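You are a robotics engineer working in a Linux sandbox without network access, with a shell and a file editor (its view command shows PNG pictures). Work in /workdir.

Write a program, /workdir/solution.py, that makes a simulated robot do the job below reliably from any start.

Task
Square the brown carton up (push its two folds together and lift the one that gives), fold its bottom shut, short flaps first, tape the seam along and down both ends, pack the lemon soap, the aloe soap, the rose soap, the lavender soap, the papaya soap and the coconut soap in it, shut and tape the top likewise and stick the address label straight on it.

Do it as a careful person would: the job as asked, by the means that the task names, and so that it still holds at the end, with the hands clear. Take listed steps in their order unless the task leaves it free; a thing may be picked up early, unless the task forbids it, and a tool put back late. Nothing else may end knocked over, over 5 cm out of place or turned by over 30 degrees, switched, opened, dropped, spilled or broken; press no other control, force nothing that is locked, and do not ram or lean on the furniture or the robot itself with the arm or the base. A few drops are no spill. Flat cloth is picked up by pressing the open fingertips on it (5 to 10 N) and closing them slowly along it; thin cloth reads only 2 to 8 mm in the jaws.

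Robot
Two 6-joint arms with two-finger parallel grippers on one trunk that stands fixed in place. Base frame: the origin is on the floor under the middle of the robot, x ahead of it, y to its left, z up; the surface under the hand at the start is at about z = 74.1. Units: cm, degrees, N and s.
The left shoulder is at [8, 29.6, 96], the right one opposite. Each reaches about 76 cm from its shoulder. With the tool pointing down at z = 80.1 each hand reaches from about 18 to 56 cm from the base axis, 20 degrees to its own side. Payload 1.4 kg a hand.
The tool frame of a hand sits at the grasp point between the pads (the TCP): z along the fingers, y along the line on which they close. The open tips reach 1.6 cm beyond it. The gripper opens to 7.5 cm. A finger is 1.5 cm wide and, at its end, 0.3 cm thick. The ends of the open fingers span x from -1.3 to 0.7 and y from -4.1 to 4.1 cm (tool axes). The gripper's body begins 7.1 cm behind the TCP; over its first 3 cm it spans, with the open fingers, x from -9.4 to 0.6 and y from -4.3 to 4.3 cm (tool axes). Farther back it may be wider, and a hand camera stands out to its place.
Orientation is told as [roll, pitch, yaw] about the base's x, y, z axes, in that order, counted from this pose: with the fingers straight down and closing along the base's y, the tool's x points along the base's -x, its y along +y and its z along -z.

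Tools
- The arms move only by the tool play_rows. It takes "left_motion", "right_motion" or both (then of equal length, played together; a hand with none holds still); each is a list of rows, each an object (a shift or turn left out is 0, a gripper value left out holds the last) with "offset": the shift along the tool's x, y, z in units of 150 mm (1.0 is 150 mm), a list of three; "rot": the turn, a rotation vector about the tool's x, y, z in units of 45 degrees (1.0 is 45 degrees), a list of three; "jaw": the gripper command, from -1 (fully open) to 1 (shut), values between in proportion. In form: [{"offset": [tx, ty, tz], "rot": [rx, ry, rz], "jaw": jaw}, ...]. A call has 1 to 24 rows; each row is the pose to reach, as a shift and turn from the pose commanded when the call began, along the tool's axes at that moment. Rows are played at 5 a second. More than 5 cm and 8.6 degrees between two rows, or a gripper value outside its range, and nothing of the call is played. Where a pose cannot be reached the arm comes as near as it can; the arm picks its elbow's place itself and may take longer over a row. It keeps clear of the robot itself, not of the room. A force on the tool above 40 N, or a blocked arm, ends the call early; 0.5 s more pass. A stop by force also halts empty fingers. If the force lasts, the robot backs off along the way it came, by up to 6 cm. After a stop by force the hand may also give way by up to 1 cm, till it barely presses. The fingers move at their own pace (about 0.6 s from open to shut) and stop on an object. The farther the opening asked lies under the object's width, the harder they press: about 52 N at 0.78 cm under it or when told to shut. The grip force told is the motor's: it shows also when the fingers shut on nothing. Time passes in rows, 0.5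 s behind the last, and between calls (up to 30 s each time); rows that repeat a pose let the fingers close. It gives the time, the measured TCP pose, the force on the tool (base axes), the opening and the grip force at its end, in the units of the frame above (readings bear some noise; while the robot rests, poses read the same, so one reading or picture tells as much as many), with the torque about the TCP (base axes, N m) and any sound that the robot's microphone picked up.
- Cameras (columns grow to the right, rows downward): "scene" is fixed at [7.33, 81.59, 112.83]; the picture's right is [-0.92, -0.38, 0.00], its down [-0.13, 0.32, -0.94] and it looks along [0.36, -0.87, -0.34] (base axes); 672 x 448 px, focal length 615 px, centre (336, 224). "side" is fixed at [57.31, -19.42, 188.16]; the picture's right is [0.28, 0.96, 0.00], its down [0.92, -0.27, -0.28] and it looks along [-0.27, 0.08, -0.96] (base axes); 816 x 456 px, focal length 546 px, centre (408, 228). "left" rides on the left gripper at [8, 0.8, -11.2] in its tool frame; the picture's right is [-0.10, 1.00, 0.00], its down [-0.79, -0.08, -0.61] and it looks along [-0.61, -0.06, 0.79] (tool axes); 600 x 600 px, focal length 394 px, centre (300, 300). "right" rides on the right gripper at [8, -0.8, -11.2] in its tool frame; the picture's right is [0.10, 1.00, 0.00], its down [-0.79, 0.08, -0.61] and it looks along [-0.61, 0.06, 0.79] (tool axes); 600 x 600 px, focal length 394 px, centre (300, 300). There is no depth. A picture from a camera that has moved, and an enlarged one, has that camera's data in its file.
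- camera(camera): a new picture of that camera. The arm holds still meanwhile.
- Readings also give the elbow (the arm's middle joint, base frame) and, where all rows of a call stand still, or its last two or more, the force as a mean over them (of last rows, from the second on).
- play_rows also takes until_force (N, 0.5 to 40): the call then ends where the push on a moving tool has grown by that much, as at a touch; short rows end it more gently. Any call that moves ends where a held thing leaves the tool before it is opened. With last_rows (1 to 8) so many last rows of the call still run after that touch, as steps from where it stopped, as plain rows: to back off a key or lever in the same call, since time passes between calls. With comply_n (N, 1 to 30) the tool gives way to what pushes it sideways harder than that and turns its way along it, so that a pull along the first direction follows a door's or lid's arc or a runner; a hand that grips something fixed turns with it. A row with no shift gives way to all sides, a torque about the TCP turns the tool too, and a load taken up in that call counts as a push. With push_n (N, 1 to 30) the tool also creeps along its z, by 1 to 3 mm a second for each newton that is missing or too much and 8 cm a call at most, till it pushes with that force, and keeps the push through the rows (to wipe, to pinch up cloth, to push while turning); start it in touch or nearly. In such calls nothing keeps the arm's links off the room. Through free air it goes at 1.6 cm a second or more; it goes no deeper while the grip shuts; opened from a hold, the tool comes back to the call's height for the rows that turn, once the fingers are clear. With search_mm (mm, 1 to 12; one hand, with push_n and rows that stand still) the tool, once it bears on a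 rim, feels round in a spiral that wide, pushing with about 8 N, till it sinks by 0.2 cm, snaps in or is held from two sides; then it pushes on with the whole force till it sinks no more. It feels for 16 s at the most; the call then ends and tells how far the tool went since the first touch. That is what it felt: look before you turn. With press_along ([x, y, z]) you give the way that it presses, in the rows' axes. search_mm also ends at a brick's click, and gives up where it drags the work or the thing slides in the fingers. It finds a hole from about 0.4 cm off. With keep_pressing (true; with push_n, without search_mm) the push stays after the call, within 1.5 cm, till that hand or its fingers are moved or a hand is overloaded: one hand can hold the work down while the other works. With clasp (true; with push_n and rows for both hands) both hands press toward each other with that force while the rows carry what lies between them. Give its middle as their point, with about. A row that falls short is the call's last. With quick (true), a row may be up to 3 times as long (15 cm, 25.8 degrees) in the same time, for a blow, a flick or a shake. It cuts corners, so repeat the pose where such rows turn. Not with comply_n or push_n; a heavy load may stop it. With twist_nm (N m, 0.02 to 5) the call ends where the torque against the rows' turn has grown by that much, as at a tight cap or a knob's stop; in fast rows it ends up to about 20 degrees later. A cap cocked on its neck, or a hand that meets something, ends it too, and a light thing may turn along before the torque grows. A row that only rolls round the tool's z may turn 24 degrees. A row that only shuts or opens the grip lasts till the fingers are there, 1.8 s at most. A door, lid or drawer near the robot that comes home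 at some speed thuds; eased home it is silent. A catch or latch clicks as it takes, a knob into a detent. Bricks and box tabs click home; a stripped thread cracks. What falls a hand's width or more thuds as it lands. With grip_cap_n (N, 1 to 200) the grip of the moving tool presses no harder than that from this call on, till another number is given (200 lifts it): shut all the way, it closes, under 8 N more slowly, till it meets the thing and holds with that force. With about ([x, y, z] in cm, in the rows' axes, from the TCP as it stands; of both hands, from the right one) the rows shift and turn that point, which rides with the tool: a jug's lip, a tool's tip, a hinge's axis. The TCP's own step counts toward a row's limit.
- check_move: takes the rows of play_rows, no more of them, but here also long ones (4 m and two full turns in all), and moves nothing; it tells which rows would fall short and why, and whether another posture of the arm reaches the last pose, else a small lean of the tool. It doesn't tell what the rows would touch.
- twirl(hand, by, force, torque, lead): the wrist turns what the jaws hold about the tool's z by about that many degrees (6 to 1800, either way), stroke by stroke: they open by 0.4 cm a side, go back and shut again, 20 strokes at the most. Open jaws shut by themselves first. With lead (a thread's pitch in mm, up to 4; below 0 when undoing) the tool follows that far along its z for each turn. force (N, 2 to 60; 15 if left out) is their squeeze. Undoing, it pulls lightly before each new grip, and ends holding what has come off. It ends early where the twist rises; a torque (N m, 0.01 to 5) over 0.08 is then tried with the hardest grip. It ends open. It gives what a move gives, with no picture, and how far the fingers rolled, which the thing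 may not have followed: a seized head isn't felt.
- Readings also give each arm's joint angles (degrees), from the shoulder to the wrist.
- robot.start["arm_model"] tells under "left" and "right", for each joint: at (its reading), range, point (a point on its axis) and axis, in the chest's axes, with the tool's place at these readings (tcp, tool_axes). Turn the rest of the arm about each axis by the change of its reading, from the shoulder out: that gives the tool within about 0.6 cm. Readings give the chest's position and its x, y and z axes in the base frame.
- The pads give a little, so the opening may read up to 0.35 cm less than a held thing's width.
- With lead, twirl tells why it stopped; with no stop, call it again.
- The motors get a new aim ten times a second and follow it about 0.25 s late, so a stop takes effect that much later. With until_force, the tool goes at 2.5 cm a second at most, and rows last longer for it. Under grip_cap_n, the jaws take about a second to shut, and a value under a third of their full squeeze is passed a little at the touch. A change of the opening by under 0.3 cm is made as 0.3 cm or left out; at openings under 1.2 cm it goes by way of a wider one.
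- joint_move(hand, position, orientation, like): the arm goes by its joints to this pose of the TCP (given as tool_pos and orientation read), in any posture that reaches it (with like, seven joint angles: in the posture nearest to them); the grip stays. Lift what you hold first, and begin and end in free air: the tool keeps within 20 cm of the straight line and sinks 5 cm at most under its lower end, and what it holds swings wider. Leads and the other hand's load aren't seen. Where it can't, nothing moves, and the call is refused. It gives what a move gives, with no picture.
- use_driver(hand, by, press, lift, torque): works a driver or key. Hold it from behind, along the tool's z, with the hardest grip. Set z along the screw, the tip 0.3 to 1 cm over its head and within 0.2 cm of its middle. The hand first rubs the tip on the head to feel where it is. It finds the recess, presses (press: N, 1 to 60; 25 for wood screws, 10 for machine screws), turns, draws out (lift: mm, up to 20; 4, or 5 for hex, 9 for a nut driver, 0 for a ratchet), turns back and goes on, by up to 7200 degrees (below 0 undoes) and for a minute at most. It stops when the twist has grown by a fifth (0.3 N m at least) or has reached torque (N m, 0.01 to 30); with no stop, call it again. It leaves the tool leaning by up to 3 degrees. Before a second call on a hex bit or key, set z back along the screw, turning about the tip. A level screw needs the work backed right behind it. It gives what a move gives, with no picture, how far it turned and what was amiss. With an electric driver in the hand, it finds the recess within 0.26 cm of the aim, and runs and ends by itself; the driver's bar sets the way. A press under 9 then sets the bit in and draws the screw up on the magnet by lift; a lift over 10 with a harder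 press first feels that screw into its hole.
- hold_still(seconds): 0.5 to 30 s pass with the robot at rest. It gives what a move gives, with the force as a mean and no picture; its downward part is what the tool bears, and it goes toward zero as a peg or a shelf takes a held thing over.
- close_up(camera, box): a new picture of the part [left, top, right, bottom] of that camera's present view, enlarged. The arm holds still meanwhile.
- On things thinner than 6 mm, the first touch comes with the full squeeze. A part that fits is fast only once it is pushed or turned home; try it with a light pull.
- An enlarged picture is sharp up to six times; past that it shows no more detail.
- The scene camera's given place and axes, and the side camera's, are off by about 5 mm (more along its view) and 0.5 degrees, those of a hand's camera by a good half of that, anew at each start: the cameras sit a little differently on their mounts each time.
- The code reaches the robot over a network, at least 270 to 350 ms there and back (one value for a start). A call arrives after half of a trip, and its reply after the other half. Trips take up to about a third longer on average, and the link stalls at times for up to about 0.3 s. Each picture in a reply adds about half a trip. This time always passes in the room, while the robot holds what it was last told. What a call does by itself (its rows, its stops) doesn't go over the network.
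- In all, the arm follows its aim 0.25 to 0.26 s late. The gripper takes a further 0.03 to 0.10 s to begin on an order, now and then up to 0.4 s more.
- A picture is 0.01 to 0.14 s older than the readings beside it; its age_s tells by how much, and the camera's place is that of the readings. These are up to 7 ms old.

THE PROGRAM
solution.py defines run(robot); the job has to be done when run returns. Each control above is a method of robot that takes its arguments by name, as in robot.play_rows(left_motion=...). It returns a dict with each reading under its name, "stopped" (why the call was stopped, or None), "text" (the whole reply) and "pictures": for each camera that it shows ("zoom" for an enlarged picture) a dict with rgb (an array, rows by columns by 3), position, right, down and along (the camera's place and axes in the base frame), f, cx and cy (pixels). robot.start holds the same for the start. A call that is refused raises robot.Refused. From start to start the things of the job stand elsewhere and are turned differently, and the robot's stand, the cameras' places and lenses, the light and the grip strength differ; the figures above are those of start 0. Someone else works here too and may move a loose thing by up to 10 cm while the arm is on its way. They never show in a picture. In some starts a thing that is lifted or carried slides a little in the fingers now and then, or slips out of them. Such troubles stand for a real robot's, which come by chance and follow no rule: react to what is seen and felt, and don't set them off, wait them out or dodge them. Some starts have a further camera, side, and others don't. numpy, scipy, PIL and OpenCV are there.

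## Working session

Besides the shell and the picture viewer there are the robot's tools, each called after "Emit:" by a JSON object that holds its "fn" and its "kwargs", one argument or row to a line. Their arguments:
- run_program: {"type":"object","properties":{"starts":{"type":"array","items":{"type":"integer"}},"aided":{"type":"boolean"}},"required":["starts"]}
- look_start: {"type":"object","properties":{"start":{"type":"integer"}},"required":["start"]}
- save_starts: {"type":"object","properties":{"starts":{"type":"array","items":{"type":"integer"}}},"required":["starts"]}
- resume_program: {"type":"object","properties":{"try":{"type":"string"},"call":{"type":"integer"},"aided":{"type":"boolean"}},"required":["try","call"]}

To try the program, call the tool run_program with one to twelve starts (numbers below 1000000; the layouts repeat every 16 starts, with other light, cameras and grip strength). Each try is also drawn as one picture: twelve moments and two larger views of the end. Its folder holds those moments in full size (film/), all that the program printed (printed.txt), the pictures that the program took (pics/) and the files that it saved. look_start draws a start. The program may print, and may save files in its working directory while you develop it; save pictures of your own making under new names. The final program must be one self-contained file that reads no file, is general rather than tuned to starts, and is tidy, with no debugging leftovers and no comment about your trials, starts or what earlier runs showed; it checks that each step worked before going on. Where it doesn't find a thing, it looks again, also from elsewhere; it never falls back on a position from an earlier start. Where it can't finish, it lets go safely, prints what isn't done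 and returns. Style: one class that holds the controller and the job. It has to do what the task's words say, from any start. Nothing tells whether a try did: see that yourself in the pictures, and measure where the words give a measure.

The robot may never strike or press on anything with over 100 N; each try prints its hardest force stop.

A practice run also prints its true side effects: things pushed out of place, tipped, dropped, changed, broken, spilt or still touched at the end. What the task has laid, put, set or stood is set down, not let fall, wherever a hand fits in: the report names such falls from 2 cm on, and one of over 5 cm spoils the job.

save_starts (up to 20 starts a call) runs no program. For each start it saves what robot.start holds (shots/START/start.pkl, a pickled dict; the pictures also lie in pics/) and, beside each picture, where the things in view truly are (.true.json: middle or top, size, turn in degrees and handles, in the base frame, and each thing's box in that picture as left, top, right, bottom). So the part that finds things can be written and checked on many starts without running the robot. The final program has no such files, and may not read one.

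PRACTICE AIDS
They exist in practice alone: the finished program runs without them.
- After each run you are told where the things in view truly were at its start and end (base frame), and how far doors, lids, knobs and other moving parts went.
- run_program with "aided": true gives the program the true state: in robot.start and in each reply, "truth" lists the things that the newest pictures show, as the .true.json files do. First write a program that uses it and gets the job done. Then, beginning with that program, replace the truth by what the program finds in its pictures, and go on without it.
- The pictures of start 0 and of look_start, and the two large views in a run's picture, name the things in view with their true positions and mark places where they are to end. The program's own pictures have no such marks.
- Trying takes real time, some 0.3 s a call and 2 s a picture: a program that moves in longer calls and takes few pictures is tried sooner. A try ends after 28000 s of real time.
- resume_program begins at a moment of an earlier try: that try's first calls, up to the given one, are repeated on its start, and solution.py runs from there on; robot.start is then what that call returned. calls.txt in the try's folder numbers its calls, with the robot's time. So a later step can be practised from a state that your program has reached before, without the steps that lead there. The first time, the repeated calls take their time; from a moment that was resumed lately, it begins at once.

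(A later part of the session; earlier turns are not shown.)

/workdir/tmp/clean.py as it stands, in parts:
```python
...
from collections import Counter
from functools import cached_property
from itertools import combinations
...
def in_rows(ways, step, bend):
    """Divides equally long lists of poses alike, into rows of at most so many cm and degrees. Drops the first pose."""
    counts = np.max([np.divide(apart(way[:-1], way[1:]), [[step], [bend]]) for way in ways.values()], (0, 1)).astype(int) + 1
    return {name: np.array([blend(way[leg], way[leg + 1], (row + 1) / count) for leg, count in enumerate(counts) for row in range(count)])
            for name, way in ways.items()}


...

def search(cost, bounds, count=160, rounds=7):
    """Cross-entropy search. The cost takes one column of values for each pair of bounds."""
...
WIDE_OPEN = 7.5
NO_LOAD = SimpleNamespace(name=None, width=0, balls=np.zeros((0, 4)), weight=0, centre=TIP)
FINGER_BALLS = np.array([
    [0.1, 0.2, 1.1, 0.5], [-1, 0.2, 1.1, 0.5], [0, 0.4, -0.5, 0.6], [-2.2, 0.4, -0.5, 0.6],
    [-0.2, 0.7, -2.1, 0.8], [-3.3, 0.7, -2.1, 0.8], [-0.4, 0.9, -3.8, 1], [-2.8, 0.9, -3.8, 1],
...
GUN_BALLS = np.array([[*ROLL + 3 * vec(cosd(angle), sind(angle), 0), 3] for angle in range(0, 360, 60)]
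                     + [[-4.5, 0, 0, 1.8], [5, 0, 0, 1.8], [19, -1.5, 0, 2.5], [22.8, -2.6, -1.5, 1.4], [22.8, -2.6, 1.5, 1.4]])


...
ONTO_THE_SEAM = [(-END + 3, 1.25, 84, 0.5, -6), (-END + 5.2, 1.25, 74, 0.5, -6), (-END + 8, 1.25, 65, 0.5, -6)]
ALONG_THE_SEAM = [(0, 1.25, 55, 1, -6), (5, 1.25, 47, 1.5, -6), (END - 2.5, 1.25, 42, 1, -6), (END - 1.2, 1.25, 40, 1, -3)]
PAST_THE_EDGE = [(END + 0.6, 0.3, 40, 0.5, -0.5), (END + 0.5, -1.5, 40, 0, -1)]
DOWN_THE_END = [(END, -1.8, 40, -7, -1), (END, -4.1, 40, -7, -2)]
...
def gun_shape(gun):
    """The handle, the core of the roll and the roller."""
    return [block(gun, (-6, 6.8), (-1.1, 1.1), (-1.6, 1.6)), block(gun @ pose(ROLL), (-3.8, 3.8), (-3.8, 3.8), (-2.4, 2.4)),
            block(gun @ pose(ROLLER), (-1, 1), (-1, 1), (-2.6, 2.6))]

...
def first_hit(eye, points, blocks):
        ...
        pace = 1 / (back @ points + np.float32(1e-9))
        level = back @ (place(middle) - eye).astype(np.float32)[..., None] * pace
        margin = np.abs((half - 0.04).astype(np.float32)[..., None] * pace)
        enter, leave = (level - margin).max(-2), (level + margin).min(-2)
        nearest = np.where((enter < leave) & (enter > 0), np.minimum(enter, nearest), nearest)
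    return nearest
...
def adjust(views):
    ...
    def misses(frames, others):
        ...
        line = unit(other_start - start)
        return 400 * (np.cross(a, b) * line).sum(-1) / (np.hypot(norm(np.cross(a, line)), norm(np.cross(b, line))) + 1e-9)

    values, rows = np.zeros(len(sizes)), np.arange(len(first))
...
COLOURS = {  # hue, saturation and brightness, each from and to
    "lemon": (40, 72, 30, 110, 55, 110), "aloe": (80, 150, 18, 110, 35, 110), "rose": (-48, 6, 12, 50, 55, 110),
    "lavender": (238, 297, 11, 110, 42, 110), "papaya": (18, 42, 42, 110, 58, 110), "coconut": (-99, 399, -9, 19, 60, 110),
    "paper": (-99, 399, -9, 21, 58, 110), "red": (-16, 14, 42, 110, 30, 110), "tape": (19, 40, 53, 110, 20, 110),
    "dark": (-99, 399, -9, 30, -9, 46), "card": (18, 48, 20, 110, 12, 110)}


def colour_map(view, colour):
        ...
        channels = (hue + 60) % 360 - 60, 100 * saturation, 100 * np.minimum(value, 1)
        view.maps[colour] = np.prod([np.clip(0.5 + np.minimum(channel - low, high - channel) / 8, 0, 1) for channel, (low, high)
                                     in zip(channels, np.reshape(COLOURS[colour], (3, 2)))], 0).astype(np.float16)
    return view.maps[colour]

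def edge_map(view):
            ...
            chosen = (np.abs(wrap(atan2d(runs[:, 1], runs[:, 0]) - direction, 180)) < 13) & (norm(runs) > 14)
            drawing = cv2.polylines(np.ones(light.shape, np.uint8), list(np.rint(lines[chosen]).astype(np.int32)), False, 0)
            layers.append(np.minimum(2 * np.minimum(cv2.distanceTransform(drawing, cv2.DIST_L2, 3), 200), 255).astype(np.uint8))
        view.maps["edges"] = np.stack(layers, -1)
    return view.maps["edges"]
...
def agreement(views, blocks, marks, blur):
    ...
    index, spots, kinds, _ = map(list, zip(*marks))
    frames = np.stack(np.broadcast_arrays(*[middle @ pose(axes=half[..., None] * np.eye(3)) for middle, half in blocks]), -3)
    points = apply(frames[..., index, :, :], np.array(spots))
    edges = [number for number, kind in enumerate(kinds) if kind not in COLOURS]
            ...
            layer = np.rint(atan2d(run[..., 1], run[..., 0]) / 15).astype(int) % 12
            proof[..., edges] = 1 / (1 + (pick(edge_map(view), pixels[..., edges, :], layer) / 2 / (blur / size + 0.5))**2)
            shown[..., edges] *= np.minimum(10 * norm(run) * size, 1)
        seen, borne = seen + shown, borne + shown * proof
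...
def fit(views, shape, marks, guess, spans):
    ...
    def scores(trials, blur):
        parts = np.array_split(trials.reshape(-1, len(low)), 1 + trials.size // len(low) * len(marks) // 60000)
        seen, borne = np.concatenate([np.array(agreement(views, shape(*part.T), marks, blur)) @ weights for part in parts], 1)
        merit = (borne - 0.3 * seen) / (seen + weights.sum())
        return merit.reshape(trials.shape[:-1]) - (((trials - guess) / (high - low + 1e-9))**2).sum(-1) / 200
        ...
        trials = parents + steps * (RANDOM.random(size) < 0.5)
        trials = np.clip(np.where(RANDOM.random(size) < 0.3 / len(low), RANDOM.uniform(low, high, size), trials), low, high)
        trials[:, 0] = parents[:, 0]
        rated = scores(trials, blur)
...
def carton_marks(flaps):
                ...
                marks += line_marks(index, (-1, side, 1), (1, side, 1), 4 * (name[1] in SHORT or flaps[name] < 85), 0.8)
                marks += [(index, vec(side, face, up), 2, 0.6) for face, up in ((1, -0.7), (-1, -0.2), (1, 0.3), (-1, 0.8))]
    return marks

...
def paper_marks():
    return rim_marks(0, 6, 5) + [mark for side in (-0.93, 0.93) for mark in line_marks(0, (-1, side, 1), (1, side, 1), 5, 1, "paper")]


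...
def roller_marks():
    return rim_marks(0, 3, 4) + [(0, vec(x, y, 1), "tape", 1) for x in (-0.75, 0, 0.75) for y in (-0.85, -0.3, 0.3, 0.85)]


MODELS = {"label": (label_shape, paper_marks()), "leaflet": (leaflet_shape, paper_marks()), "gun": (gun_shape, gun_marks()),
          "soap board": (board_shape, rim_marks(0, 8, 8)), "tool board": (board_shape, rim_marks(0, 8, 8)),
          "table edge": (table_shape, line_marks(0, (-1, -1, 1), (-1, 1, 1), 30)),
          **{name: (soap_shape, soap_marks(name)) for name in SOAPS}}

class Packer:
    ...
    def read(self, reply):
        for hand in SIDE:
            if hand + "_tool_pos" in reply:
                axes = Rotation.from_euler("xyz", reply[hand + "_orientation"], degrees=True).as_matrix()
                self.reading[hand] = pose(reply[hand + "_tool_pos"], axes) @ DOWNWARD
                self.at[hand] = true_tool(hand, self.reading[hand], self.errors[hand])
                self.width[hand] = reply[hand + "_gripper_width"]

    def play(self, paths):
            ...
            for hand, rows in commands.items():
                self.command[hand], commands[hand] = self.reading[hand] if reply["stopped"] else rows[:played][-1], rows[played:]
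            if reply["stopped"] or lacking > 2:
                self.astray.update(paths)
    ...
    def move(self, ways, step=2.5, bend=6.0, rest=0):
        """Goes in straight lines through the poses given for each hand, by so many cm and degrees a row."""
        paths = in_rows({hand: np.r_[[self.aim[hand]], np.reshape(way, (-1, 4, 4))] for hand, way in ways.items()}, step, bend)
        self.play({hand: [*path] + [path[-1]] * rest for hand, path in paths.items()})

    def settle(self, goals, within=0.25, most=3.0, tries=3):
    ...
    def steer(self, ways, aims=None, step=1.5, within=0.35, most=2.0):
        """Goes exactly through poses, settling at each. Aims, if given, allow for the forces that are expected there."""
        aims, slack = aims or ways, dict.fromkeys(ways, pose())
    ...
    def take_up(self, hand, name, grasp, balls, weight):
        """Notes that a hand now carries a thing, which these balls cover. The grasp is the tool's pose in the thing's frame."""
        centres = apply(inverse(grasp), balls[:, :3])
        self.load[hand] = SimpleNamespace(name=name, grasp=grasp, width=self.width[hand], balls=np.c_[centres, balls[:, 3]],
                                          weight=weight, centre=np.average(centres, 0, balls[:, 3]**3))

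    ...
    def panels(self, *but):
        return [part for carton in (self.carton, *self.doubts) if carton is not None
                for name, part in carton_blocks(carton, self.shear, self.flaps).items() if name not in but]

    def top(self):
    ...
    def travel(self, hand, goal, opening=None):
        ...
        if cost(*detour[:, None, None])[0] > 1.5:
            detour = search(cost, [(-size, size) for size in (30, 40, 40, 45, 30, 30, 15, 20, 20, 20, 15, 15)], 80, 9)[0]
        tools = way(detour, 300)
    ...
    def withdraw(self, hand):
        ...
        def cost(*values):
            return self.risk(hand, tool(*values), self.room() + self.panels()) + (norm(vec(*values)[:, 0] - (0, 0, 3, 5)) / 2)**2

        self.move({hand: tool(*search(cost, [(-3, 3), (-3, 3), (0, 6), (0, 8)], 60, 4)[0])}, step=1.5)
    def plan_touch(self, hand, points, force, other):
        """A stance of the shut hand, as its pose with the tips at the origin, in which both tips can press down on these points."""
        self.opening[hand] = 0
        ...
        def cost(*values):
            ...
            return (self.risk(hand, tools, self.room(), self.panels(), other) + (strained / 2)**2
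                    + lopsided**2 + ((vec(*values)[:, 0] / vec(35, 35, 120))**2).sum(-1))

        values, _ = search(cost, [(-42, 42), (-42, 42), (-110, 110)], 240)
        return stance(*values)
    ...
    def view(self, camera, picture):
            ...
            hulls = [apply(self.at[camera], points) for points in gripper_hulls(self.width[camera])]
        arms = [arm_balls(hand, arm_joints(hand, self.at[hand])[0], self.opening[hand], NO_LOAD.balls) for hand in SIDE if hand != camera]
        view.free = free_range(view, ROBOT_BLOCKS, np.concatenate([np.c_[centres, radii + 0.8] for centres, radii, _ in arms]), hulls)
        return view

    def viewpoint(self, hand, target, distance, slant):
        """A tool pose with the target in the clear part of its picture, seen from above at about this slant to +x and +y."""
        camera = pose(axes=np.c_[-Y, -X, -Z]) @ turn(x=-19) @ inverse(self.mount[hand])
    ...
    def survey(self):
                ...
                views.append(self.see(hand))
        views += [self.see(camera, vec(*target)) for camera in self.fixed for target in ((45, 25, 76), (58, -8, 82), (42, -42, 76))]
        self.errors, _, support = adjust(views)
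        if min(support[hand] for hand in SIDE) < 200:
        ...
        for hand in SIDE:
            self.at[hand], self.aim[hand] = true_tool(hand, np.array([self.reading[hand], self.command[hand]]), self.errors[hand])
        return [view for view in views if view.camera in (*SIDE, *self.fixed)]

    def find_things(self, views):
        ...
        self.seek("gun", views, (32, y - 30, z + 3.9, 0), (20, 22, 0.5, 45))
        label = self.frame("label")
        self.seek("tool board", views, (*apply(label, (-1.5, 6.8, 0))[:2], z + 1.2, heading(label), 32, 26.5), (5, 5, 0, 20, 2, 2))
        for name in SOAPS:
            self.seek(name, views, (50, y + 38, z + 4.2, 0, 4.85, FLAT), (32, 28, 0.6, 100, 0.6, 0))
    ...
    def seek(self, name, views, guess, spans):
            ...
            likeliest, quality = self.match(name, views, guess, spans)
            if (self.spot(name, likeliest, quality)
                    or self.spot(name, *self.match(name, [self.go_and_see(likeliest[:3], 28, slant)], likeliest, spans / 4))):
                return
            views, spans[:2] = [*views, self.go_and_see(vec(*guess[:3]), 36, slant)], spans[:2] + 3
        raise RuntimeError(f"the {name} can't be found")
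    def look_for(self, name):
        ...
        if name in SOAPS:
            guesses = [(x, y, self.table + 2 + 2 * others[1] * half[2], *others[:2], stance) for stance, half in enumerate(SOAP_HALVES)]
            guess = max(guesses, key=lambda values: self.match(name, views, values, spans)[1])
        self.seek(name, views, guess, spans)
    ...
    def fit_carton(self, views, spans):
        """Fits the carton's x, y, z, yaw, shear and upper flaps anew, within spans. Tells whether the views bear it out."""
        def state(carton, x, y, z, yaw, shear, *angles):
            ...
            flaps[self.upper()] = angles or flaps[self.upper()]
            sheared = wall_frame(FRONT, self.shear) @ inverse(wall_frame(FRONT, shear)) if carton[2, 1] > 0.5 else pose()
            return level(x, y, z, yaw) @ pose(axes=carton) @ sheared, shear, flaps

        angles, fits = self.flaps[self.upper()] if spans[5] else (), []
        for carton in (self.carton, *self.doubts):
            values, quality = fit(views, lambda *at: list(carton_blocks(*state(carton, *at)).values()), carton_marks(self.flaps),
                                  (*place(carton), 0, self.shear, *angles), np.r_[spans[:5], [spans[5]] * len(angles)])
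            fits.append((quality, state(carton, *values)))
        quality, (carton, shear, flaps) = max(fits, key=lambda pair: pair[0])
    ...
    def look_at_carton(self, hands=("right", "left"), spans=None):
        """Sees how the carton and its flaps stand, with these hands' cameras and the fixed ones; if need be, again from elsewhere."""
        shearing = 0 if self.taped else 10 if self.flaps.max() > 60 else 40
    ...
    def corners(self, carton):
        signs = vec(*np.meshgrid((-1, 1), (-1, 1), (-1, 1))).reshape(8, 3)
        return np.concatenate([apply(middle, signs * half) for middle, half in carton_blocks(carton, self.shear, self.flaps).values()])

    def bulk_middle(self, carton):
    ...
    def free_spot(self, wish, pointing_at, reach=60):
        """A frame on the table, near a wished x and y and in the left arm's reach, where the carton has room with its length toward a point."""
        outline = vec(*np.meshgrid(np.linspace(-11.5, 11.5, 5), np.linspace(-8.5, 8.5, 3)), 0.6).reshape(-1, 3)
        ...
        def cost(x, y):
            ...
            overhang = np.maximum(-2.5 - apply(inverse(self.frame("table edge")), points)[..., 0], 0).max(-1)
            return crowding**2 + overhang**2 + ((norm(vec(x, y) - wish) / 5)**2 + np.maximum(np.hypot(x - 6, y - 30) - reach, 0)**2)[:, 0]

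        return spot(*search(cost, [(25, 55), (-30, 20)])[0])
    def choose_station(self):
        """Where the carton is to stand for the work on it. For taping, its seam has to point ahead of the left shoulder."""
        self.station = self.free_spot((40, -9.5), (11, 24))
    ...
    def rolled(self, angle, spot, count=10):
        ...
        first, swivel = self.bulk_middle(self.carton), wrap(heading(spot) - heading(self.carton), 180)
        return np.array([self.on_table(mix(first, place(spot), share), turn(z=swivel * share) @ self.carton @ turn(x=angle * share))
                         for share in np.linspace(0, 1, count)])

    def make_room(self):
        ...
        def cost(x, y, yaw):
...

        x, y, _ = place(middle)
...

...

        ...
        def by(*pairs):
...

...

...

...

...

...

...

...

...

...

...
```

```bash
cd /workdir && cat ed.py && cp tmp/dry_a.txt tmp/dry_a_before.txt && cp tmp/dry_b.txt tmp/dry_b_before.txt && cp dev/sol.py tmp/sol_before.py && cat > tmp/e1.py <<'E'
import sys; sys.path.insert(0,'/workdir')
from ed import sub
sub('a','''    counts = np.max([np.divide(apart(way[:-1], way[1:]), [[step], [bend]]) for way in ways.values()], (0, 1)).astype(int) + 1
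    return {name: np.array([blend(way[leg], way[leg + 1], (row + 1) / count) for leg, count in enumerate(counts) for row in range(count)])
            for name, way in ways.items()}
''','''    needs = np.max([np.divide(apart(way[:-1], way[1:]), [[step], [bend]]) for way in ways.values()], (0, 1))
    rows = [(leg, (row + 1) / count) for leg, count in enumerate(needs.astype(int) + 1) for row in range(count)]
    return {name: np.array([blend(way[leg], way[leg + 1], share) for leg, share in rows]) for name, way in ways.items()}
''')
sub('c','''                     + [[-4.5, 0, 0, 1.8], [5, 0, 0, 1.8], [19, -1.5, 0, 2.5], [22.8, -2.6, -1.5, 1.4], [22.8, -2.6, 1.5, 1.4]])
''','''                     + [[-4.5, 0, 0, 1.8], [5, 0, 0, 1.8], [19, -1.5, 0, 2.5]]
                     + [[22.8, -2.6, z, 1.4] for z in (-1.5, 1.5)])
''')
sub('c','''(5, 1.25, 47, 1.5, -6), (END - 2.5,''','''(5, 1.25, 47, 1.5, -6),
                  (END - 2.5,''')
sub('c','''(-1.6, 1.6)), block(gun @ pose(ROLL),''','''(-1.6, 1.6)),
            block(gun @ pose(ROLL),''')
sub('d','''        return 400 * (np.cross(a, b) * line).sum(-1) / (np.hypot(norm(np.cross(a, line)), norm(np.cross(b, line))) + 1e-9)
''','''        breadth = np.hypot(norm(np.cross(a, line)), norm(np.cross(b, line))) + 1e-9
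        return 400 * (np.cross(a, b) * line).sum(-1) / breadth
''')
sub('d','''    "lemon": (40, 72, 30, 110, 55, 110), "aloe": (80, 150, 18, 110, 35, 110), "rose": (-48, 6, 12, 50, 55, 110),
    "lavender": (238, 297, 11, 110, 42, 110), "papaya": (18, 42, 42, 110, 58, 110), "coconut": (-99, 399, -9, 19, 60, 110),
    "paper": (-99, 399, -9, 21, 58, 110), "red": (-16, 14, 42, 110, 30, 110), "tape": (19, 40, 53, 110, 20, 110),
    "dark": (-99, 399, -9, 30, -9, 46), "card": (18, 48, 20, 110, 12, 110)}
''','''    "lemon": (40, 72, 30, 110, 55, 110), "aloe": (80, 150, 18, 110, 35, 110),
    "rose": (-48, 6, 12, 50, 55, 110), "lavender": (238, 297, 11, 110, 42, 110),
    "papaya": (18, 42, 42, 110, 58, 110), "coconut": (-99, 399, -9, 19, 60, 110),
    "paper": (-99, 399, -9, 21, 58, 110), "red": (-16, 14, 42, 110, 30, 110),
    "tape": (19, 40, 53, 110, 20, 110), "dark": (-99, 399, -9, 30, -9, 46), "card": (18, 48, 20, 110, 12, 110)}
''')
sub('d','''        view.maps[colour] = np.prod([np.clip(0.5 + np.minimum(channel - low, high - channel) / 8, 0, 1) for channel, (low, high)
                                     in zip(channels, np.reshape(COLOURS[colour], (3, 2)))], 0).astype(np.float16)
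''','''        within = [np.clip(0.5 + np.minimum(channel - low, high - channel) / 8, 0, 1)
                  for channel, (low, high) in zip(channels, np.reshape(COLOURS[colour], (3, 2)))]
        view.maps[colour] = np.prod(within, 0).astype(np.float16)
''')
sub('d','''            drawing = cv2.polylines(np.ones(light.shape, np.uint8), list(np.rint(lines[chosen]).astype(np.int32)), False, 0)
            layers.append(np.minimum(2 * np.minimum(cv2.distanceTransform(drawing, cv2.DIST_L2, 3), 200), 255).astype(np.uint8))
''','''            drawing = np.ones(light.shape, np.uint8)
            cv2.polylines(drawing, list(np.rint(lines[chosen]).astype(np.int32)), False, 0)
            distance = np.minimum(cv2.distanceTransform(drawing, cv2.DIST_L2, 3), 127.5)
            layers.append((2 * distance).astype(np.uint8))
''')
sub('d','''    frames = np.stack(np.broadcast_arrays(*[middle @ pose(axes=half[..., None] * np.eye(3)) for middle, half in blocks]), -3)
''','''    scaled = [middle @ pose(axes=half[..., None] * np.eye(3)) for middle, half in blocks]
    frames = np.stack(np.broadcast_arrays(*scaled), -3)
''')
sub('d','''            proof[..., edges] = 1 / (1 + (pick(edge_map(view), pixels[..., edges, :], layer) / 2 / (blur / size + 0.5))**2)
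''','''            miss = pick(edge_map(view), pixels[..., edges, :], layer) / 2
            proof[..., edges] = 1 / (1 + (miss / (blur / size + 0.5))**2)
''')
sub('d','''        seen, borne = np.concatenate([np.array(agreement(views, shape(*part.T), marks, blur)) @ weights for part in parts], 1)
''','''        sums = [np.array(agreement(views, shape(*part.T), marks, blur)) @ weights for part in parts]
        seen, borne = np.concatenate(sums, 1)
''')
sub('d','''        trials = np.clip(np.where(RANDOM.random(size) < 0.3 / len(low), RANDOM.uniform(low, high, size), trials), low, high)
''','''        afresh = RANDOM.random(size) < 0.3 / len(low)
        trials = np.clip(np.where(afresh, RANDOM.uniform(low, high, size), trials), low, high)
''')
sub('d','''                marks += [(index, vec(side, face, up), 2, 0.6) for face''','''                marks += [(index, vec(side, face, up), 2, 0.6)
                          for face''')
sub('d','''    return rim_marks(0, 6, 5) + [mark for side in (-0.93, 0.93) for mark in line_marks(0, (-1, side, 1), (1, side, 1), 5, 1, "paper")]
''','''    marks = rim_marks(0, 6, 5)
    for side in (-0.93, 0.93):
        marks += line_marks(0, (-1, side, 1), (1, side, 1), 5, 1, "paper")
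    return marks
''')
sub('d','''    return rim_marks(0, 3, 4) + [(0, vec(x, y, 1), "tape", 1) for x in (-0.75, 0, 0.75) for y in (-0.85, -0.3, 0.3, 0.85)]
''','''    face = [(0, vec(x, y, 1), "tape", 1) for x in (-0.75, 0, 0.75) for y in (-0.85, -0.3, 0.3, 0.85)]
    return rim_marks(0, 3, 4) + face
''')
sub('d','''(leaflet_shape, paper_marks()), "gun": (gun_shape, gun_marks()),
''','''(leaflet_shape, paper_marks()),
''')
sub('d','''line_marks(0, (-1, -1, 1), (-1, 1, 1), 30)),
''','''line_marks(0, (-1, -1, 1), (-1, 1, 1), 30)), "gun": (gun_shape, gun_marks()),
''')
sub('d','''        level = back @ (place(middle) - eye).astype(np.float32)[..., None] * pace
        margin = np.abs((half - 0.04).astype(np.float32)[..., None] * pace)
        enter, leave = (level - margin).max(-2), (level + margin).min(-2)
''','''        abreast = back @ (place(middle) - eye).astype(np.float32)[..., None] * pace
        margin = np.abs((half - 0.04).astype(np.float32)[..., None] * pace)
        enter, leave = (abreast - margin).max(-2), (abreast + margin).min(-2)
''')
sub('e','''                self.command[hand], commands[hand] = self.reading[hand] if reply["stopped"] else rows[:played][-1], rows[played:]
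''','''                self.command[hand] = self.reading[hand] if reply["stopped"] else rows[:played][-1]
                commands[hand] = rows[played:]
''')
sub('e','''        paths = in_rows({hand: np.r_[[self.aim[hand]], np.reshape(way, (-1, 4, 4))] for hand, way in ways.items()}, step, bend)
        self.play({hand: [*path] + [path[-1]] * rest for hand, path in paths.items()})
''','''        ways = {hand: np.r_[[self.aim[hand]], np.reshape(way, (-1, 4, 4))] for hand, way in ways.items()}
        self.play({hand: [*path] + [path[-1]] * rest for hand, path in in_rows(ways, step, bend).items()})
''')
sub('e','Goes exactly through poses, settling at each. Aims, if given, allow for the forces that are expected there.','Goes exactly through poses, settling at each. Aims, if given, allow for the forces expected there.')
sub('e','''Notes that a hand now carries a thing, which these balls cover. The grasp is the tool's pose in the thing's frame.''','''Notes that a hand now carries a thing, which these balls cover. The grasp is the tool's pose on it.''')
sub('e','''SimpleNamespace(name=name, grasp=grasp, width=self.width[hand], balls=np.c_[centres, balls[:, 3]],
                                          weight=weight, centre=np.average(centres, 0, balls[:, 3]**3))''','''SimpleNamespace(
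            name=name, grasp=grasp, width=self.width[hand], balls=np.c_[centres, balls[:, 3]],
            weight=weight, centre=np.average(centres, 0, balls[:, 3]**3))''')
sub('e','''            detour = search(cost, [(-size, size) for size in (30, 40, 40, 45, 30, 30, 15, 20, 20, 20, 15, 15)], 80, 9)[0]''','''            detour = search(cost, either_way(30, 40, 40, 45, 30, 30, 15, 20, 20, 20, 15, 15), 80, 9)[0]''')
sub('a','''def search(cost''','''def either_way(*sizes):
    return [(-size, size) for size in sizes]


def search(cost''')
sub('h','''[(-size, size) for size in (45, 45, 105, 30, 30, 15)]''','either_way(45, 45, 105, 30, 30, 15)')
sub('k','''[(-size, size) for size in (46, 20, 1, 15, 12)]''','either_way(46, 20, 1, 15, 12)')
sub('e','''[(-42, 42), (-42, 42), (-110, 110)]''','either_way(42, 42, 110)')
sub('e','''            return self.risk(hand, tool(*values), self.room() + self.panels()) + (norm(vec(*values)[:, 0] - (0, 0, 3, 5)) / 2)**2
''','''            amiss = norm(vec(*values)[:, 0] - (0, 0, 3, 5)) / 2
            return self.risk(hand, tool(*values), self.room() + self.panels()) + amiss**2
''')
sub('e','A stance of the shut hand, as its pose with the tips at the origin, in which both tips can press down on these points.','The shut hand\'s pose, with its tips at the origin, in which both tips can press down on these points.')
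sub('f','''NO_LOAD.balls) for hand in SIDE if hand != camera]
        view.free = free_range(view, ROBOT_BLOCKS, np.concatenate([np.c_[centres, radii + 0.8] for centres, radii, _ in arms]), hulls)
''','''NO_LOAD.balls)
                for hand in SIDE if hand != camera]
        balls = np.concatenate([np.c_[centres, radii + 0.8] for centres, radii, _ in arms])
        view.free = free_range(view, ROBOT_BLOCKS, balls, hulls)
''')
sub('f','A tool pose with the target in the clear part of its picture, seen from above at about this slant to +x and +y.','A tool pose with the target in the clear part of its picture, seen at about this slant to +x and +y.')
sub('f','''        views += [self.see(camera, vec(*target)) for camera in self.fixed for target''','''        views += [self.see(camera, vec(*target)) for camera in self.fixed
                  for target''')
sub('f','''            self.at[hand], self.aim[hand] = true_tool(hand, np.array([self.reading[hand], self.command[hand]]), self.errors[hand])
''','''            self.at[hand] = true_tool(hand, self.reading[hand], self.errors[hand])
            self.aim[hand] = true_tool(hand, self.command[hand], self.errors[hand])
''')
sub('f','''        label = self.frame("label")
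        self.seek("tool board", views, (*apply(label, (-1.5, 6.8, 0))[:2], z + 1.2, heading(label), 32, 26.5), (5, 5, 0, 20, 2, 2))
''','''        board = self.frame("label") @ shift(-1.5, 6.8)
        self.seek("tool board", views, (*place(board)[:2], z + 1.2, heading(board), 32, 26.5), (5, 5, 0, 20, 2, 2))
''')
sub('f','''            if (self.spot(name, likeliest, quality)
                    or self.spot(name, *self.match(name, [self.go_and_see(likeliest[:3], 28, slant)], likeliest, spans / 4))):
                return
''','''            if self.spot(name, likeliest, quality):
                return
            close = self.go_and_see(likeliest[:3], 28, slant)
            if self.spot(name, *self.match(name, [close], likeliest, spans / 4)):
                return
''')
sub('f','''*others[:2], stance) for stance''','''*others[:2], stance)
                       for stance''')
sub('f','''Fits the carton's x, y, z, yaw, shear and upper flaps anew, within spans. Tells whether the views bear it out.''','''Fits the carton's x, y, z, yaw, shear and upper flaps anew, within spans. Tells whether that worked.''')
sub('f','''            sheared = wall_frame(FRONT, self.shear) @ inverse(wall_frame(FRONT, shear)) if carton[2, 1] > 0.5 else pose()
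            return level(x, y, z, yaw) @ pose(axes=carton) @ sheared, shear, flaps
''','''            sheared = wall_frame(FRONT, self.shear) @ inverse(wall_frame(FRONT, shear))
            return level(x, y, z, yaw) @ pose(axes=carton) @ (sheared if carton[2, 1] > 0.5 else pose()), shear, flaps
''')
sub('f','''        for carton in (self.carton, *self.doubts):
            values, quality = fit(views, lambda *at: list(carton_blocks(*state(carton, *at)).values()), carton_marks(self.flaps),
                                  (*place(carton), 0, self.shear, *angles), np.r_[spans[:5], [spans[5]] * len(angles)])
''','''        marks, spans = carton_marks(self.flaps), np.r_[spans[:5], [spans[5]] * len(angles)]
        for carton in (self.carton, *self.doubts):
            values, quality = fit(views, lambda *at: list(carton_blocks(*state(carton, *at)).values()), marks,
                                  (*place(carton), 0, self.shear, *angles), spans)
''')
sub('f','''Sees how the carton and its flaps stand, with these hands' cameras and the fixed ones; if need be, again from elsewhere.''','''Sees how the carton and its flaps stand; if need be, again from elsewhere.''')
sub('f','''        return np.concatenate([apply(middle, signs * half) for middle, half in carton_blocks(carton, self.shear, self.flaps).values()])
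''','''        panels = carton_blocks(carton, self.shear, self.flaps).values()
        return np.concatenate([apply(middle, signs * half) for middle, half in panels])
''')
sub('g','''A frame on the table, near a wished x and y and in the left arm's reach, where the carton has room with its length toward a point.''','''A frame on the table, near a wish and in the left arm's reach, where the carton has room.''')
sub('g','''            return crowding**2 + overhang**2 + ((norm(vec(x, y) - wish) / 5)**2 + np.maximum(np.hypot(x - 6, y - 30) - reach, 0)**2)[:, 0]
''','''            amiss, too_far = norm(vec(x, y) - wish) / 5, np.maximum(np.hypot(x - 6, y - 30) - reach, 0)
            return crowding**2 + overhang**2 + (amiss**2 + too_far**2)[:, 0]
''')
sub('g','Where the carton is to stand for the work on it. For taping, its seam has to point ahead of the left shoulder.','Where the carton is to stand for the work. For taping, its seam has to point ahead of the left shoulder.')
sub('g','''        return np.array([self.on_table(mix(first, place(spot), share), turn(z=swivel * share) @ self.carton @ turn(x=angle * share))
''','''        return np.array([self.on_table(mix(first, place(spot), share),
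                                       turn(z=swivel * share) @ self.carton @ turn(x=angle * share))
''')
sub('g','''            return 4 * crowding**2 + ((vec(x - 45, y - place(self.station)[1], yaw + 8)[:, 0] / vec(4, 12, 15))**2).sum(-1)
''','''            return 4 * crowding**2 + unease((x - 45, y - place(self.station)[1], yaw + 8), (4, 12, 15))
''')
sub('a','''def search(cost''','''def unease(columns, sizes):
    """A cost that grows with the squares of some values, each measured by its own size."""
    return ((vec(*columns)[:, 0] / sizes)**2).sum(-1)


def search(cost''')
sub('g','''((vec(*values)[:, 0] / vec(8, 60, 99, 25))**2).sum(-1)''','unease(values, (8, 60, 99, 25))')
sub('e','''((vec(*values)[:, 0] / vec(35, 35, 120))**2).sum(-1)''','unease(values, (35, 35, 120))')
sub('h','''((vec(*values[:3])[:, 0] / vec(8, 50, 50))**2).sum(-1)''','unease(values[:3], (8, 50, 50))')
sub('i','''((vec(x, y, yaw, lean - 15)[:, 0] / vec(12, 15, 120, 25))**2).sum(-1)''','unease((x, y, yaw, lean - 15), (12, 15, 120, 25))')
sub('k','''((vec(*values)[:, 0] / vec(4, 25, 10, 99, 12, 9))**2).sum(-1)''','unease(values, (4, 25, 10, 99, 12, 9))')
sub('g','''        stances = {hand: self.plan_touch(hand, apply(np.array([middle, goal]), (0, 12 * SIDE[hand], 1.5)), -6 * Z, self.rest(OTHER[hand]))
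                   for hand in SIDE}
''','''        stances = {hand: self.plan_touch(hand, apply(np.array([middle, goal]), (0, 12 * SIDE[hand], 1.5)),
                                         -6 * Z, self.rest(OTHER[hand])) for hand in SIDE}
''')
sub('g','''@ stances[hand], force) for hand in SIDE}''','''@ stances[hand], force)
                    for hand in SIDE}''')
sub('g','''Each fingertip's place, lean and force while the lying carton opens and slides right, and how far it has slid.''','''Each fingertip's place, lean and force while the lying carton opens, and how far it has slid right.''')
sub('g','''radius * cosd(shears), radius * sind(shears)''','''radius * cosd(shears),
                    radius * sind(shears)''')
sub('g','''Pushes the carton's two folds together and lifts the right one. If it gives, the walls are bent past square.''','''Pushes the two folds together and lifts the right one. If it gives, the walls are bent past square.''')
sub('g','''            tool = ground @ pose(point, turn(x=sideways)) @ fingertip((0, 0, 0), leans[hand] if lean is None else lean, 0, 0)
''','''            stance = fingertip((0, 0, 0), leans[hand] if lean is None else lean, 0, 0)
            tool = ground @ pose(point, turn(x=sideways)) @ stance
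''')
sub('g','''        for hand in SIDE:
            (leans[hand],), _ = search(lambda lean: np.abs(lean[:, 0] - 10) / 20 + self.risk(
                hand, tip(hand, *arc[hand][:2], lean=lean), ROBOT_BLOCKS, self.room() + panels, self.rest(OTHER[hand]), 1), [(-15, 35)], 40, 3)
''','''
        def cost(hand, lean):
            tools, other = tip(hand, *arc[hand][:2], lean=lean), self.rest(OTHER[hand])
            return np.abs(lean[:, 0] - 10) / 20 + self.risk(hand, tools, ROBOT_BLOCKS, self.room() + panels, other, 1)

        for hand in SIDE:
            (leans[hand],), _ = search(partial(cost, hand), [(-15, 35)], 40, 3)
''')
sub('a','import cached_property','import cached_property, partial')
sub('g','''height), sideways, vec(0, -squeeze * SIDE[hand], -lean_on * down))
''','''height), sideways,
                              vec(0, -squeeze * SIDE[hand], -lean_on * down))
''')
sub('g','''            tools = cartons @ flap_frame(BACK, BOTTOM, -bends, self.shear) @ pinch(along, lean, flip)
            edgewise = cartons[0] @ flap_frame(BACK, BOTTOM, 0, self.shear) @ pinch(along, lean, flip) @ shift(z=vec(-6, 0))
''','''            tools = cartons @ flap_frame(BACK, BOTTOM, -bends, self.shear) @ grasp
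            edgewise = cartons[0] @ flap_frame(BACK, BOTTOM, 0, self.shear) @ grasp @ shift(z=vec(-6, 0))
''')
sub('g','''            bends = mix(slant, np.maximum(0.55 * slant - 10, 0), share)
''','''            grasp, bends = pinch(along, lean, flip), mix(slant, np.maximum(0.55 * slant - 10, 0), share)
''')
sub('g','''self.flaps).items() if name != (BOTTOM, BACK)]''','''self.flaps).items()
                  if name != (BOTTOM, BACK)]''')
sub('g','Both hands hold the standing carton by its flaps and shear it so far past square that it springs back to it.','Both hands shear the standing carton by its flaps, so far past square that it springs back to it.')
sub('g','''            return cartons @ flap_frame(wall, BOTTOM, mix(self.flaps[BOTTOM, wall], 0, np.arange(len(shears)) / 3), shears)
''','''            angles = mix(self.flaps[BOTTOM, wall], 0, np.arange(len(shears)) / 3)
            return cartons @ flap_frame(wall, BOTTOM, angles, shears)
''')
sub('h','''            return (self.risk(hand, frames @ pinch(*values), self.room(), panels, other) + np.abs(values[1][:, 0]) / 60
                    + self.risk(hand, frames[[0, -1]] @ pinch(*values) @ shift(z=-6), self.room(), other=other[[0, -1]]))
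''','''            grasp = pinch(*values)
            return (self.risk(hand, frames @ grasp, self.room(), panels, other) + np.abs(values[1][:, 0]) / 60
                    + self.risk(hand, frames[[0, -1]] @ grasp @ shift(z=-6), self.room(), other=other[[0, -1]]))
''')
sub('h','''            return fingertip(apply(frames, vec(along, -BOARD - 0.3, radius)), lean_x, lean_y, outward(hand, place(self.carton)) + yaw)
''','''            points = apply(frames, vec(along, -BOARD - 0.3, radius))
            return fingertip(points, lean_x, lean_y, outward(hand, place(self.carton)) + yaw)
''')
sub('h','''            strained = np.maximum(6 - arm_joints(hand, np.array([pressing(hand, tools[:, -1], forces[-1]), leaving(tools)]))[1].min(0), 0)
            glancing = np.maximum(np.interp(angles, [-20, 60], [-0.65, 0.35]) - (tools[..., :3, 2] * faces).sum(-1), 0).max(-1)
''','''            extremes = np.array([pressing(hand, tools[:, -1], forces[-1]), leaving(tools)])
            strained = np.maximum(6 - arm_joints(hand, extremes)[1].min(0), 0)
            facing = (tools[..., :3, 2] * faces).sum(-1)
            glancing = np.maximum(np.interp(angles, [-20, 60], [-0.65, 0.35]) - facing, 0).max(-1)
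''')
sub('h','''        across = half_span(walls["right"] + 1)
        for_left = block(self.carton @ flap_frame(walls["right"], end, 0, self.shear), (-4, 4), (across + 1, across + 9), (0, 22))
        right = self.plan_fold("right", end, walls["right"], angles["right"], alongs, self.rest("left"), [for_left, *keep_out])
''','''        crease, across = self.carton @ flap_frame(walls["right"], end, 0, self.shear), half_span(walls["right"] + 1)
        keep_out = [block(crease, (-4, 4), (across + 1, across + 9), (0, 22)), *keep_out]  # room for the left hand
        right = self.plan_fold("right", end, walls["right"], angles["right"], alongs, self.rest("left"), keep_out)
''')
sub('h','''        self.steer({hand: plan.tools[1:] for hand, plan in plans.items()}, {hand: plan.aims[1:] for hand, plan in plans.items()},
                   within=0.8, most=6)''','''        self.steer({hand: plan.tools[1:] for hand, plan in plans.items()},
                   {hand: plan.aims[1:] for hand, plan in plans.items()}, within=0.8, most=6)''')
sub('h','''        plans = self.plan_pair(self.upper(), walls, dict.fromkeys(SIDE, angle), (4 - half_span(walls[0]), half_span(walls[0]) - 4))
''','''        span = half_span(walls[0]) - 4
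        plans = self.plan_pair(self.upper(), walls, dict.fromkeys(SIDE, angle), (-span, span))
''')
sub('h','''        away = -np.sign(apply(inverse(self.carton @ flap_frame(self.share_out(SHORT)["right"], TOP, 0)), place(long_flap))[0])
''','''        right_flap = self.carton @ flap_frame(self.share_out(SHORT)["right"], TOP, 0)
        away = -np.sign(apply(inverse(right_flap), place(long_flap))[0])
''')
sub('i','''            points = np.concatenate([apply(laid(x * share, y * share, yaw * share), GUN_BALLS[:, :3]) for share in (0.5, 1)], -2)
''','''            points = np.concatenate([apply(on, GUN_BALLS[:, :3]) for on in (laid(x / 2, y / 2, yaw / 2), gun)], -2)
''')
sub('i','''Lays the gun at a goal; or ready for taping, which suits either grasp, if none fits both where it lies and there.''','''Lays the gun at a goal; or, if no grasp gets it there, ready for taping, which suits either grasp.''')
sub('i','''        return self.seam() @ shift(along, 0, up) @ turn(y=180 - slope) @ turn(x=-90) @ pose(-ROLLER) @ self.load["right"].grasp
''','''        gun = self.seam() @ shift(along, 0, up) @ turn(y=180 - slope) @ turn(x=-90) @ pose(-ROLLER)
        return gun @ self.load["right"].grasp

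    def roller(self):
        """The roller's place in the right tool's frame."""
        return apply(inverse(self.load["right"].grasp), ROLLER)
''')
sub('i','''ahead + upward[:, None] * Z, apply(inverse(self.load["right"].grasp), ROLLER)),''','''ahead + upward[:, None] * Z, self.roller()),''')
sub('i','''apply(inverse(self.seam()) @ self.at["right"] @ inverse(self.load["right"].grasp), ROLLER)[::2]''','''apply(inverse(self.seam()) @ self.at["right"], self.roller())[::2]''')
sub('i','''inverse(grasp(*slide))), roller_marks(),
                              (0, 0''','''inverse(grasp(*slide))),
                              roller_marks(), (0, 0''')
sub('i','''        points = apply(self.seam(), vec(np.linspace(-10, 10, 40).reshape(5, 8), vec(1, -1, 5, -5, 7, -7)[:, None, None], 0))
''','''        along, across = np.linspace(-10, 10, 40).reshape(5, 8), vec(1, -1, 5, -5, 7, -7)[:, None, None]
        points = apply(self.seam(), vec(along, across, 0))
''')
sub('i','''project(view, points), 1) for view in views], -1)''','''project(view, points), 1)
                              for view in views], -1)''')
sub('i','''        spot = apply(self.seam(), (7, -5.2, 0))
        holder = pose(spot) @ self.plan_touch("left", spot, 5 * self.seam()[:3, 0] - 17 * Z, self.rolling([*ALONG_THE_SEAM, *PAST_THE_EDGE, CUTS[0]]))
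''','''        spot, to_come = apply(self.seam(), (7, -5.2, 0)), self.rolling([*ALONG_THE_SEAM, *PAST_THE_EDGE, CUTS[0]])
        holder = pose(spot) @ self.plan_touch("left", spot, 5 * self.seam()[:3, 0] - 17 * Z, to_come)
''')
sub('j','''            return self.risk(hand, tools, self.room() + [self.top()], panels, self.rest(OTHER[hand])) + np.abs(values[1][:, 0] - 45) / 30
''','''            return (self.risk(hand, tools, self.room() + [self.top()], panels, self.rest(OTHER[hand]))
                    + np.abs(values[1][:, 0] - 45) / 30)
''')
sub('k','''Where a soap belongs: two rows from the carton's right end, and one on top, all clear of the left top flap.''','''Where a soap belongs: two rows from the carton's right end and one on top, all clear of the left flap.''')
sub('k','''        return self.floor() @ shift(along, (half[1] + 0.8) * (2 * column - 1), half[2] + (0, 0.6, 2 * max(first[2], second[2]))[row])
''','''        height = half[2] + (0, 0.6, 2 * max(first[2], second[2]))[row]
        return self.floor() @ shift(along, (half[1] + 0.8) * (2 * column - 1), height)
''')
sub('k','''            return (self.risk("left", np.concatenate([take, self.lifted("left", take)], 1), blocks, [under, *self.room(name)], clear=1.5)
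''','''            taking = np.concatenate([take, self.lifted("left", take)], 1)
            return (self.risk("left", taking, blocks, [under, *self.room(name)], clear=1.5)
''')
sub('k','''            return min(*block_gaps(spot, self.room(name, "soap board") + self.panels()), apply(inverse(self.frame("table edge")), spot)[0, 0])
''','''            return min(*block_gaps(spot, self.room(name, "soap board") + self.panels()),
                       apply(inverse(self.frame("table edge")), spot)[0, 0])
''')
sub('k','''        points = apply(max(self.frame(name) @ turn(z=vec(0, 180)), key=room), vec(vec(-4.5, -4.5, 2, 2), 0, vec(4, -1.3, -1.3, 4)))
''','''        toward = max(self.frame(name) @ turn(z=vec(0, 180)), key=room)
        points = apply(toward, vec((-4.5, -4.5, 2, 2), 0, (4, -1.3, -1.3, 4)))
''')
sub('k','''(0, 2 * HALF_HEIGHT + FLAP - 0.5)) for wall in range(4)]''','''(0, 2 * HALF_HEIGHT + FLAP - 0.5))
                 for wall in range(4)]''')
sub('k','''The hand barely fits in, so its body passes the right flap's edge first and its camera the left one after that.''','''The hand barely fits in, so its body passes the right flap's edge before its camera passes the left.''')
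sub('k','''        height = place(self.at["left"])[2]
        if not self.lost("left") and height < place(put)[2] + min(2 * tries, 3 if name in SOAPS[4:] else 4) and carton_stays():
''','''        height, leeway = place(self.at["left"])[2], min(2 * tries, 3 if name in SOAPS[4:] else 4)
        if not self.lost("left") and height < place(put)[2] + leeway and carton_stays():
''')
sub('l','''            return self.risk("right", tools, self.room("label") + [self.top()], other=self.rest("left")) + (pitch + aside)[:, 0] / 20
''','''            return (self.risk("right", tools, self.room("label") + [self.top()], other=self.rest("left"))
                    + (pitch + aside)[:, 0] / 20)
''')
sub('l','''(-4, -2, 2)]), -6 * Z, self.laying(''','''(-4, -2, 2)]), -6 * Z,
                                 self.laying(''')
sub('l','''                self.move({"left": [shift(z=2) @ self.at["left"], shift(z=2) @ tool, pressing("left", tool, -6 * Z)]}, step=1)
''','''                way = [shift(z=2) @ self.at["left"], shift(z=2) @ tool, pressing("left", tool, -6 * Z)]
                self.move({"left": way}, step=1)
''')
sub('m','''            if name in SOAPS and (np.abs(apply(inverse(self.carton), self.found[name][:3])) < (LENGTH / 2, WIDTH / 2, HALF_HEIGHT)).all():
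''','''            offset = np.abs(apply(inverse(self.carton), self.found[name][:3]))
            if name in SOAPS and (offset < (LENGTH / 2, WIDTH / 2, HALF_HEIGHT)).all():
''')
E
python3 tmp/e1.py && python3 final.py tmp/clean.py && python3 tmp/lint.py; awk 'length($0)>120{print NR": "$0}' tmp/clean.py;  A="9" B="3" timeout 400 ./dryall.sh 18; diff tmp/dry_a.txt tmp/dry_a_before.txt | head; diff tmp/dry_b.txt tmp/dry_b_before.txt | head; wc -l tmp/dry_a.txt
```

```text
"""tiny edit helper: from ed import sub ; sub('g','old','new')"""
import glob
def sub(f,old,new,count=1):
    p=f if '/' in f else glob.glob(f'/workdir/src/{f}_*.py')[0]; s=open(p).read()
    assert s.count(old)>=1,('missing',f,old[:60])
    assert count==0 or s.count(old)==count,('count',s.count(old),old[:60])
    open(p,'w').write(s.replace(old,new))
unused def __init__
unused ON_SIDE
2112 lines; >130: 0 >140: 0 >120: 0

9:
3: !a1.0
593c593
< start 9 took 41.3
---
> start 9 took 44.4
585c585
< start 3 took 40.5
---
> start 3 took 43.2
593 tmp/dry_a.txt
```

```bash
cd /workdir && cat > tmp/eq.py <<'E'
import sys,glob,pickle,importlib.util,cv2,numpy as np
from types import SimpleNamespace
def mod(p):
    sp=importlib.util.spec_from_file_location('m',p); m=importlib.util.module_from_spec(sp); sp.loader.exec_module(m); return m
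def unpack(vs): return [SimpleNamespace(**{**v.__dict__,'maps':{},'rgb':cv2.imdecode(v.rgb,1),'free':(lambda f:np.where(f>=255,999,f))(cv2.imdecode(v.free,0).astype('f'))}) for v in vs]
for f in sorted(glob.glob('runs/093_start112/st/fit*.pkl'))[3:30:9]:
    d=pickle.load(open(f,'rb'))
    for p in('tmp/sol_before.py','dev/sol.py'):
        m=mod(p); s=m.Packer.__new__(m.Packer); s.carton,s.shear,s.flaps,spans,_=d['before']; s.doubts=[]; s.fitted=lambda v,q:print(round(q,5),end=' ')
        s.fit_carton(unpack(d['views']),spans); print(m.place(s.carton),s.shear,s.flaps.ravel().round(2))
E
python3 tmp/eq.py; python3 final.py && head -c 600 solution.py
```

```text
0.82889 [39.23375072 -9.35709989 87.129331  ] 89.57633764348203 [ 1.76 -1.2  -5.42 -2.1   0.    0.    0.    0.  ]
0.82889 [39.23375072 -9.35709989 87.129331  ] 89.57633764348203 [ 1.76 -1.2  -5.42 -2.1   0.    0.    0.    0.  ]
0.84988 [39.44510356 -9.61276628 87.129331  ] 89.37785165707696 [6.000e-02 9.690e+01 2.889e+01 9.473e+01 0.000e+00 0.000e+00 0.000e+00
 0.000e+00]
0.84988 [39.44510356 -9.61276628 87.129331  ] 89.37785165707696 [6.000e-02 9.690e+01 2.889e+01 9.473e+01 0.000e+00 0.000e+00 0.000e+00
 0.000e+00]
0.83397 [39.09996472 -9.97990265 87.129331  ] 89.23572280883143 [90. 90. 90. 90.  0.  0.  0.  0.]
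0.83397 [39.09996472 -9.97990265 87.129331  ] 89.23572280883143 [90. 90. 90. 90.  0.  0.  0.  0.]
"""Squares a carton up, tapes its bottom, packs six soaps, tapes its top and labels it.

Units are cm, degrees and N. Poses are 4 x 4 matrices in the base frame. The geometry
functions also take stacks of values, so that many candidate motions are rated at once.
"""
import re
from collections import Counter
from functools import cached_property, partial
from itertools import combinations
from types import SimpleNamespace

import cv2
import numpy as np
from scipy.spatial.transform import Rotation

X, Y, Z = np.eye(3)
RANDOM = np.random.default_rng(0)


# Geometry

def vec(*values):
    return n
```

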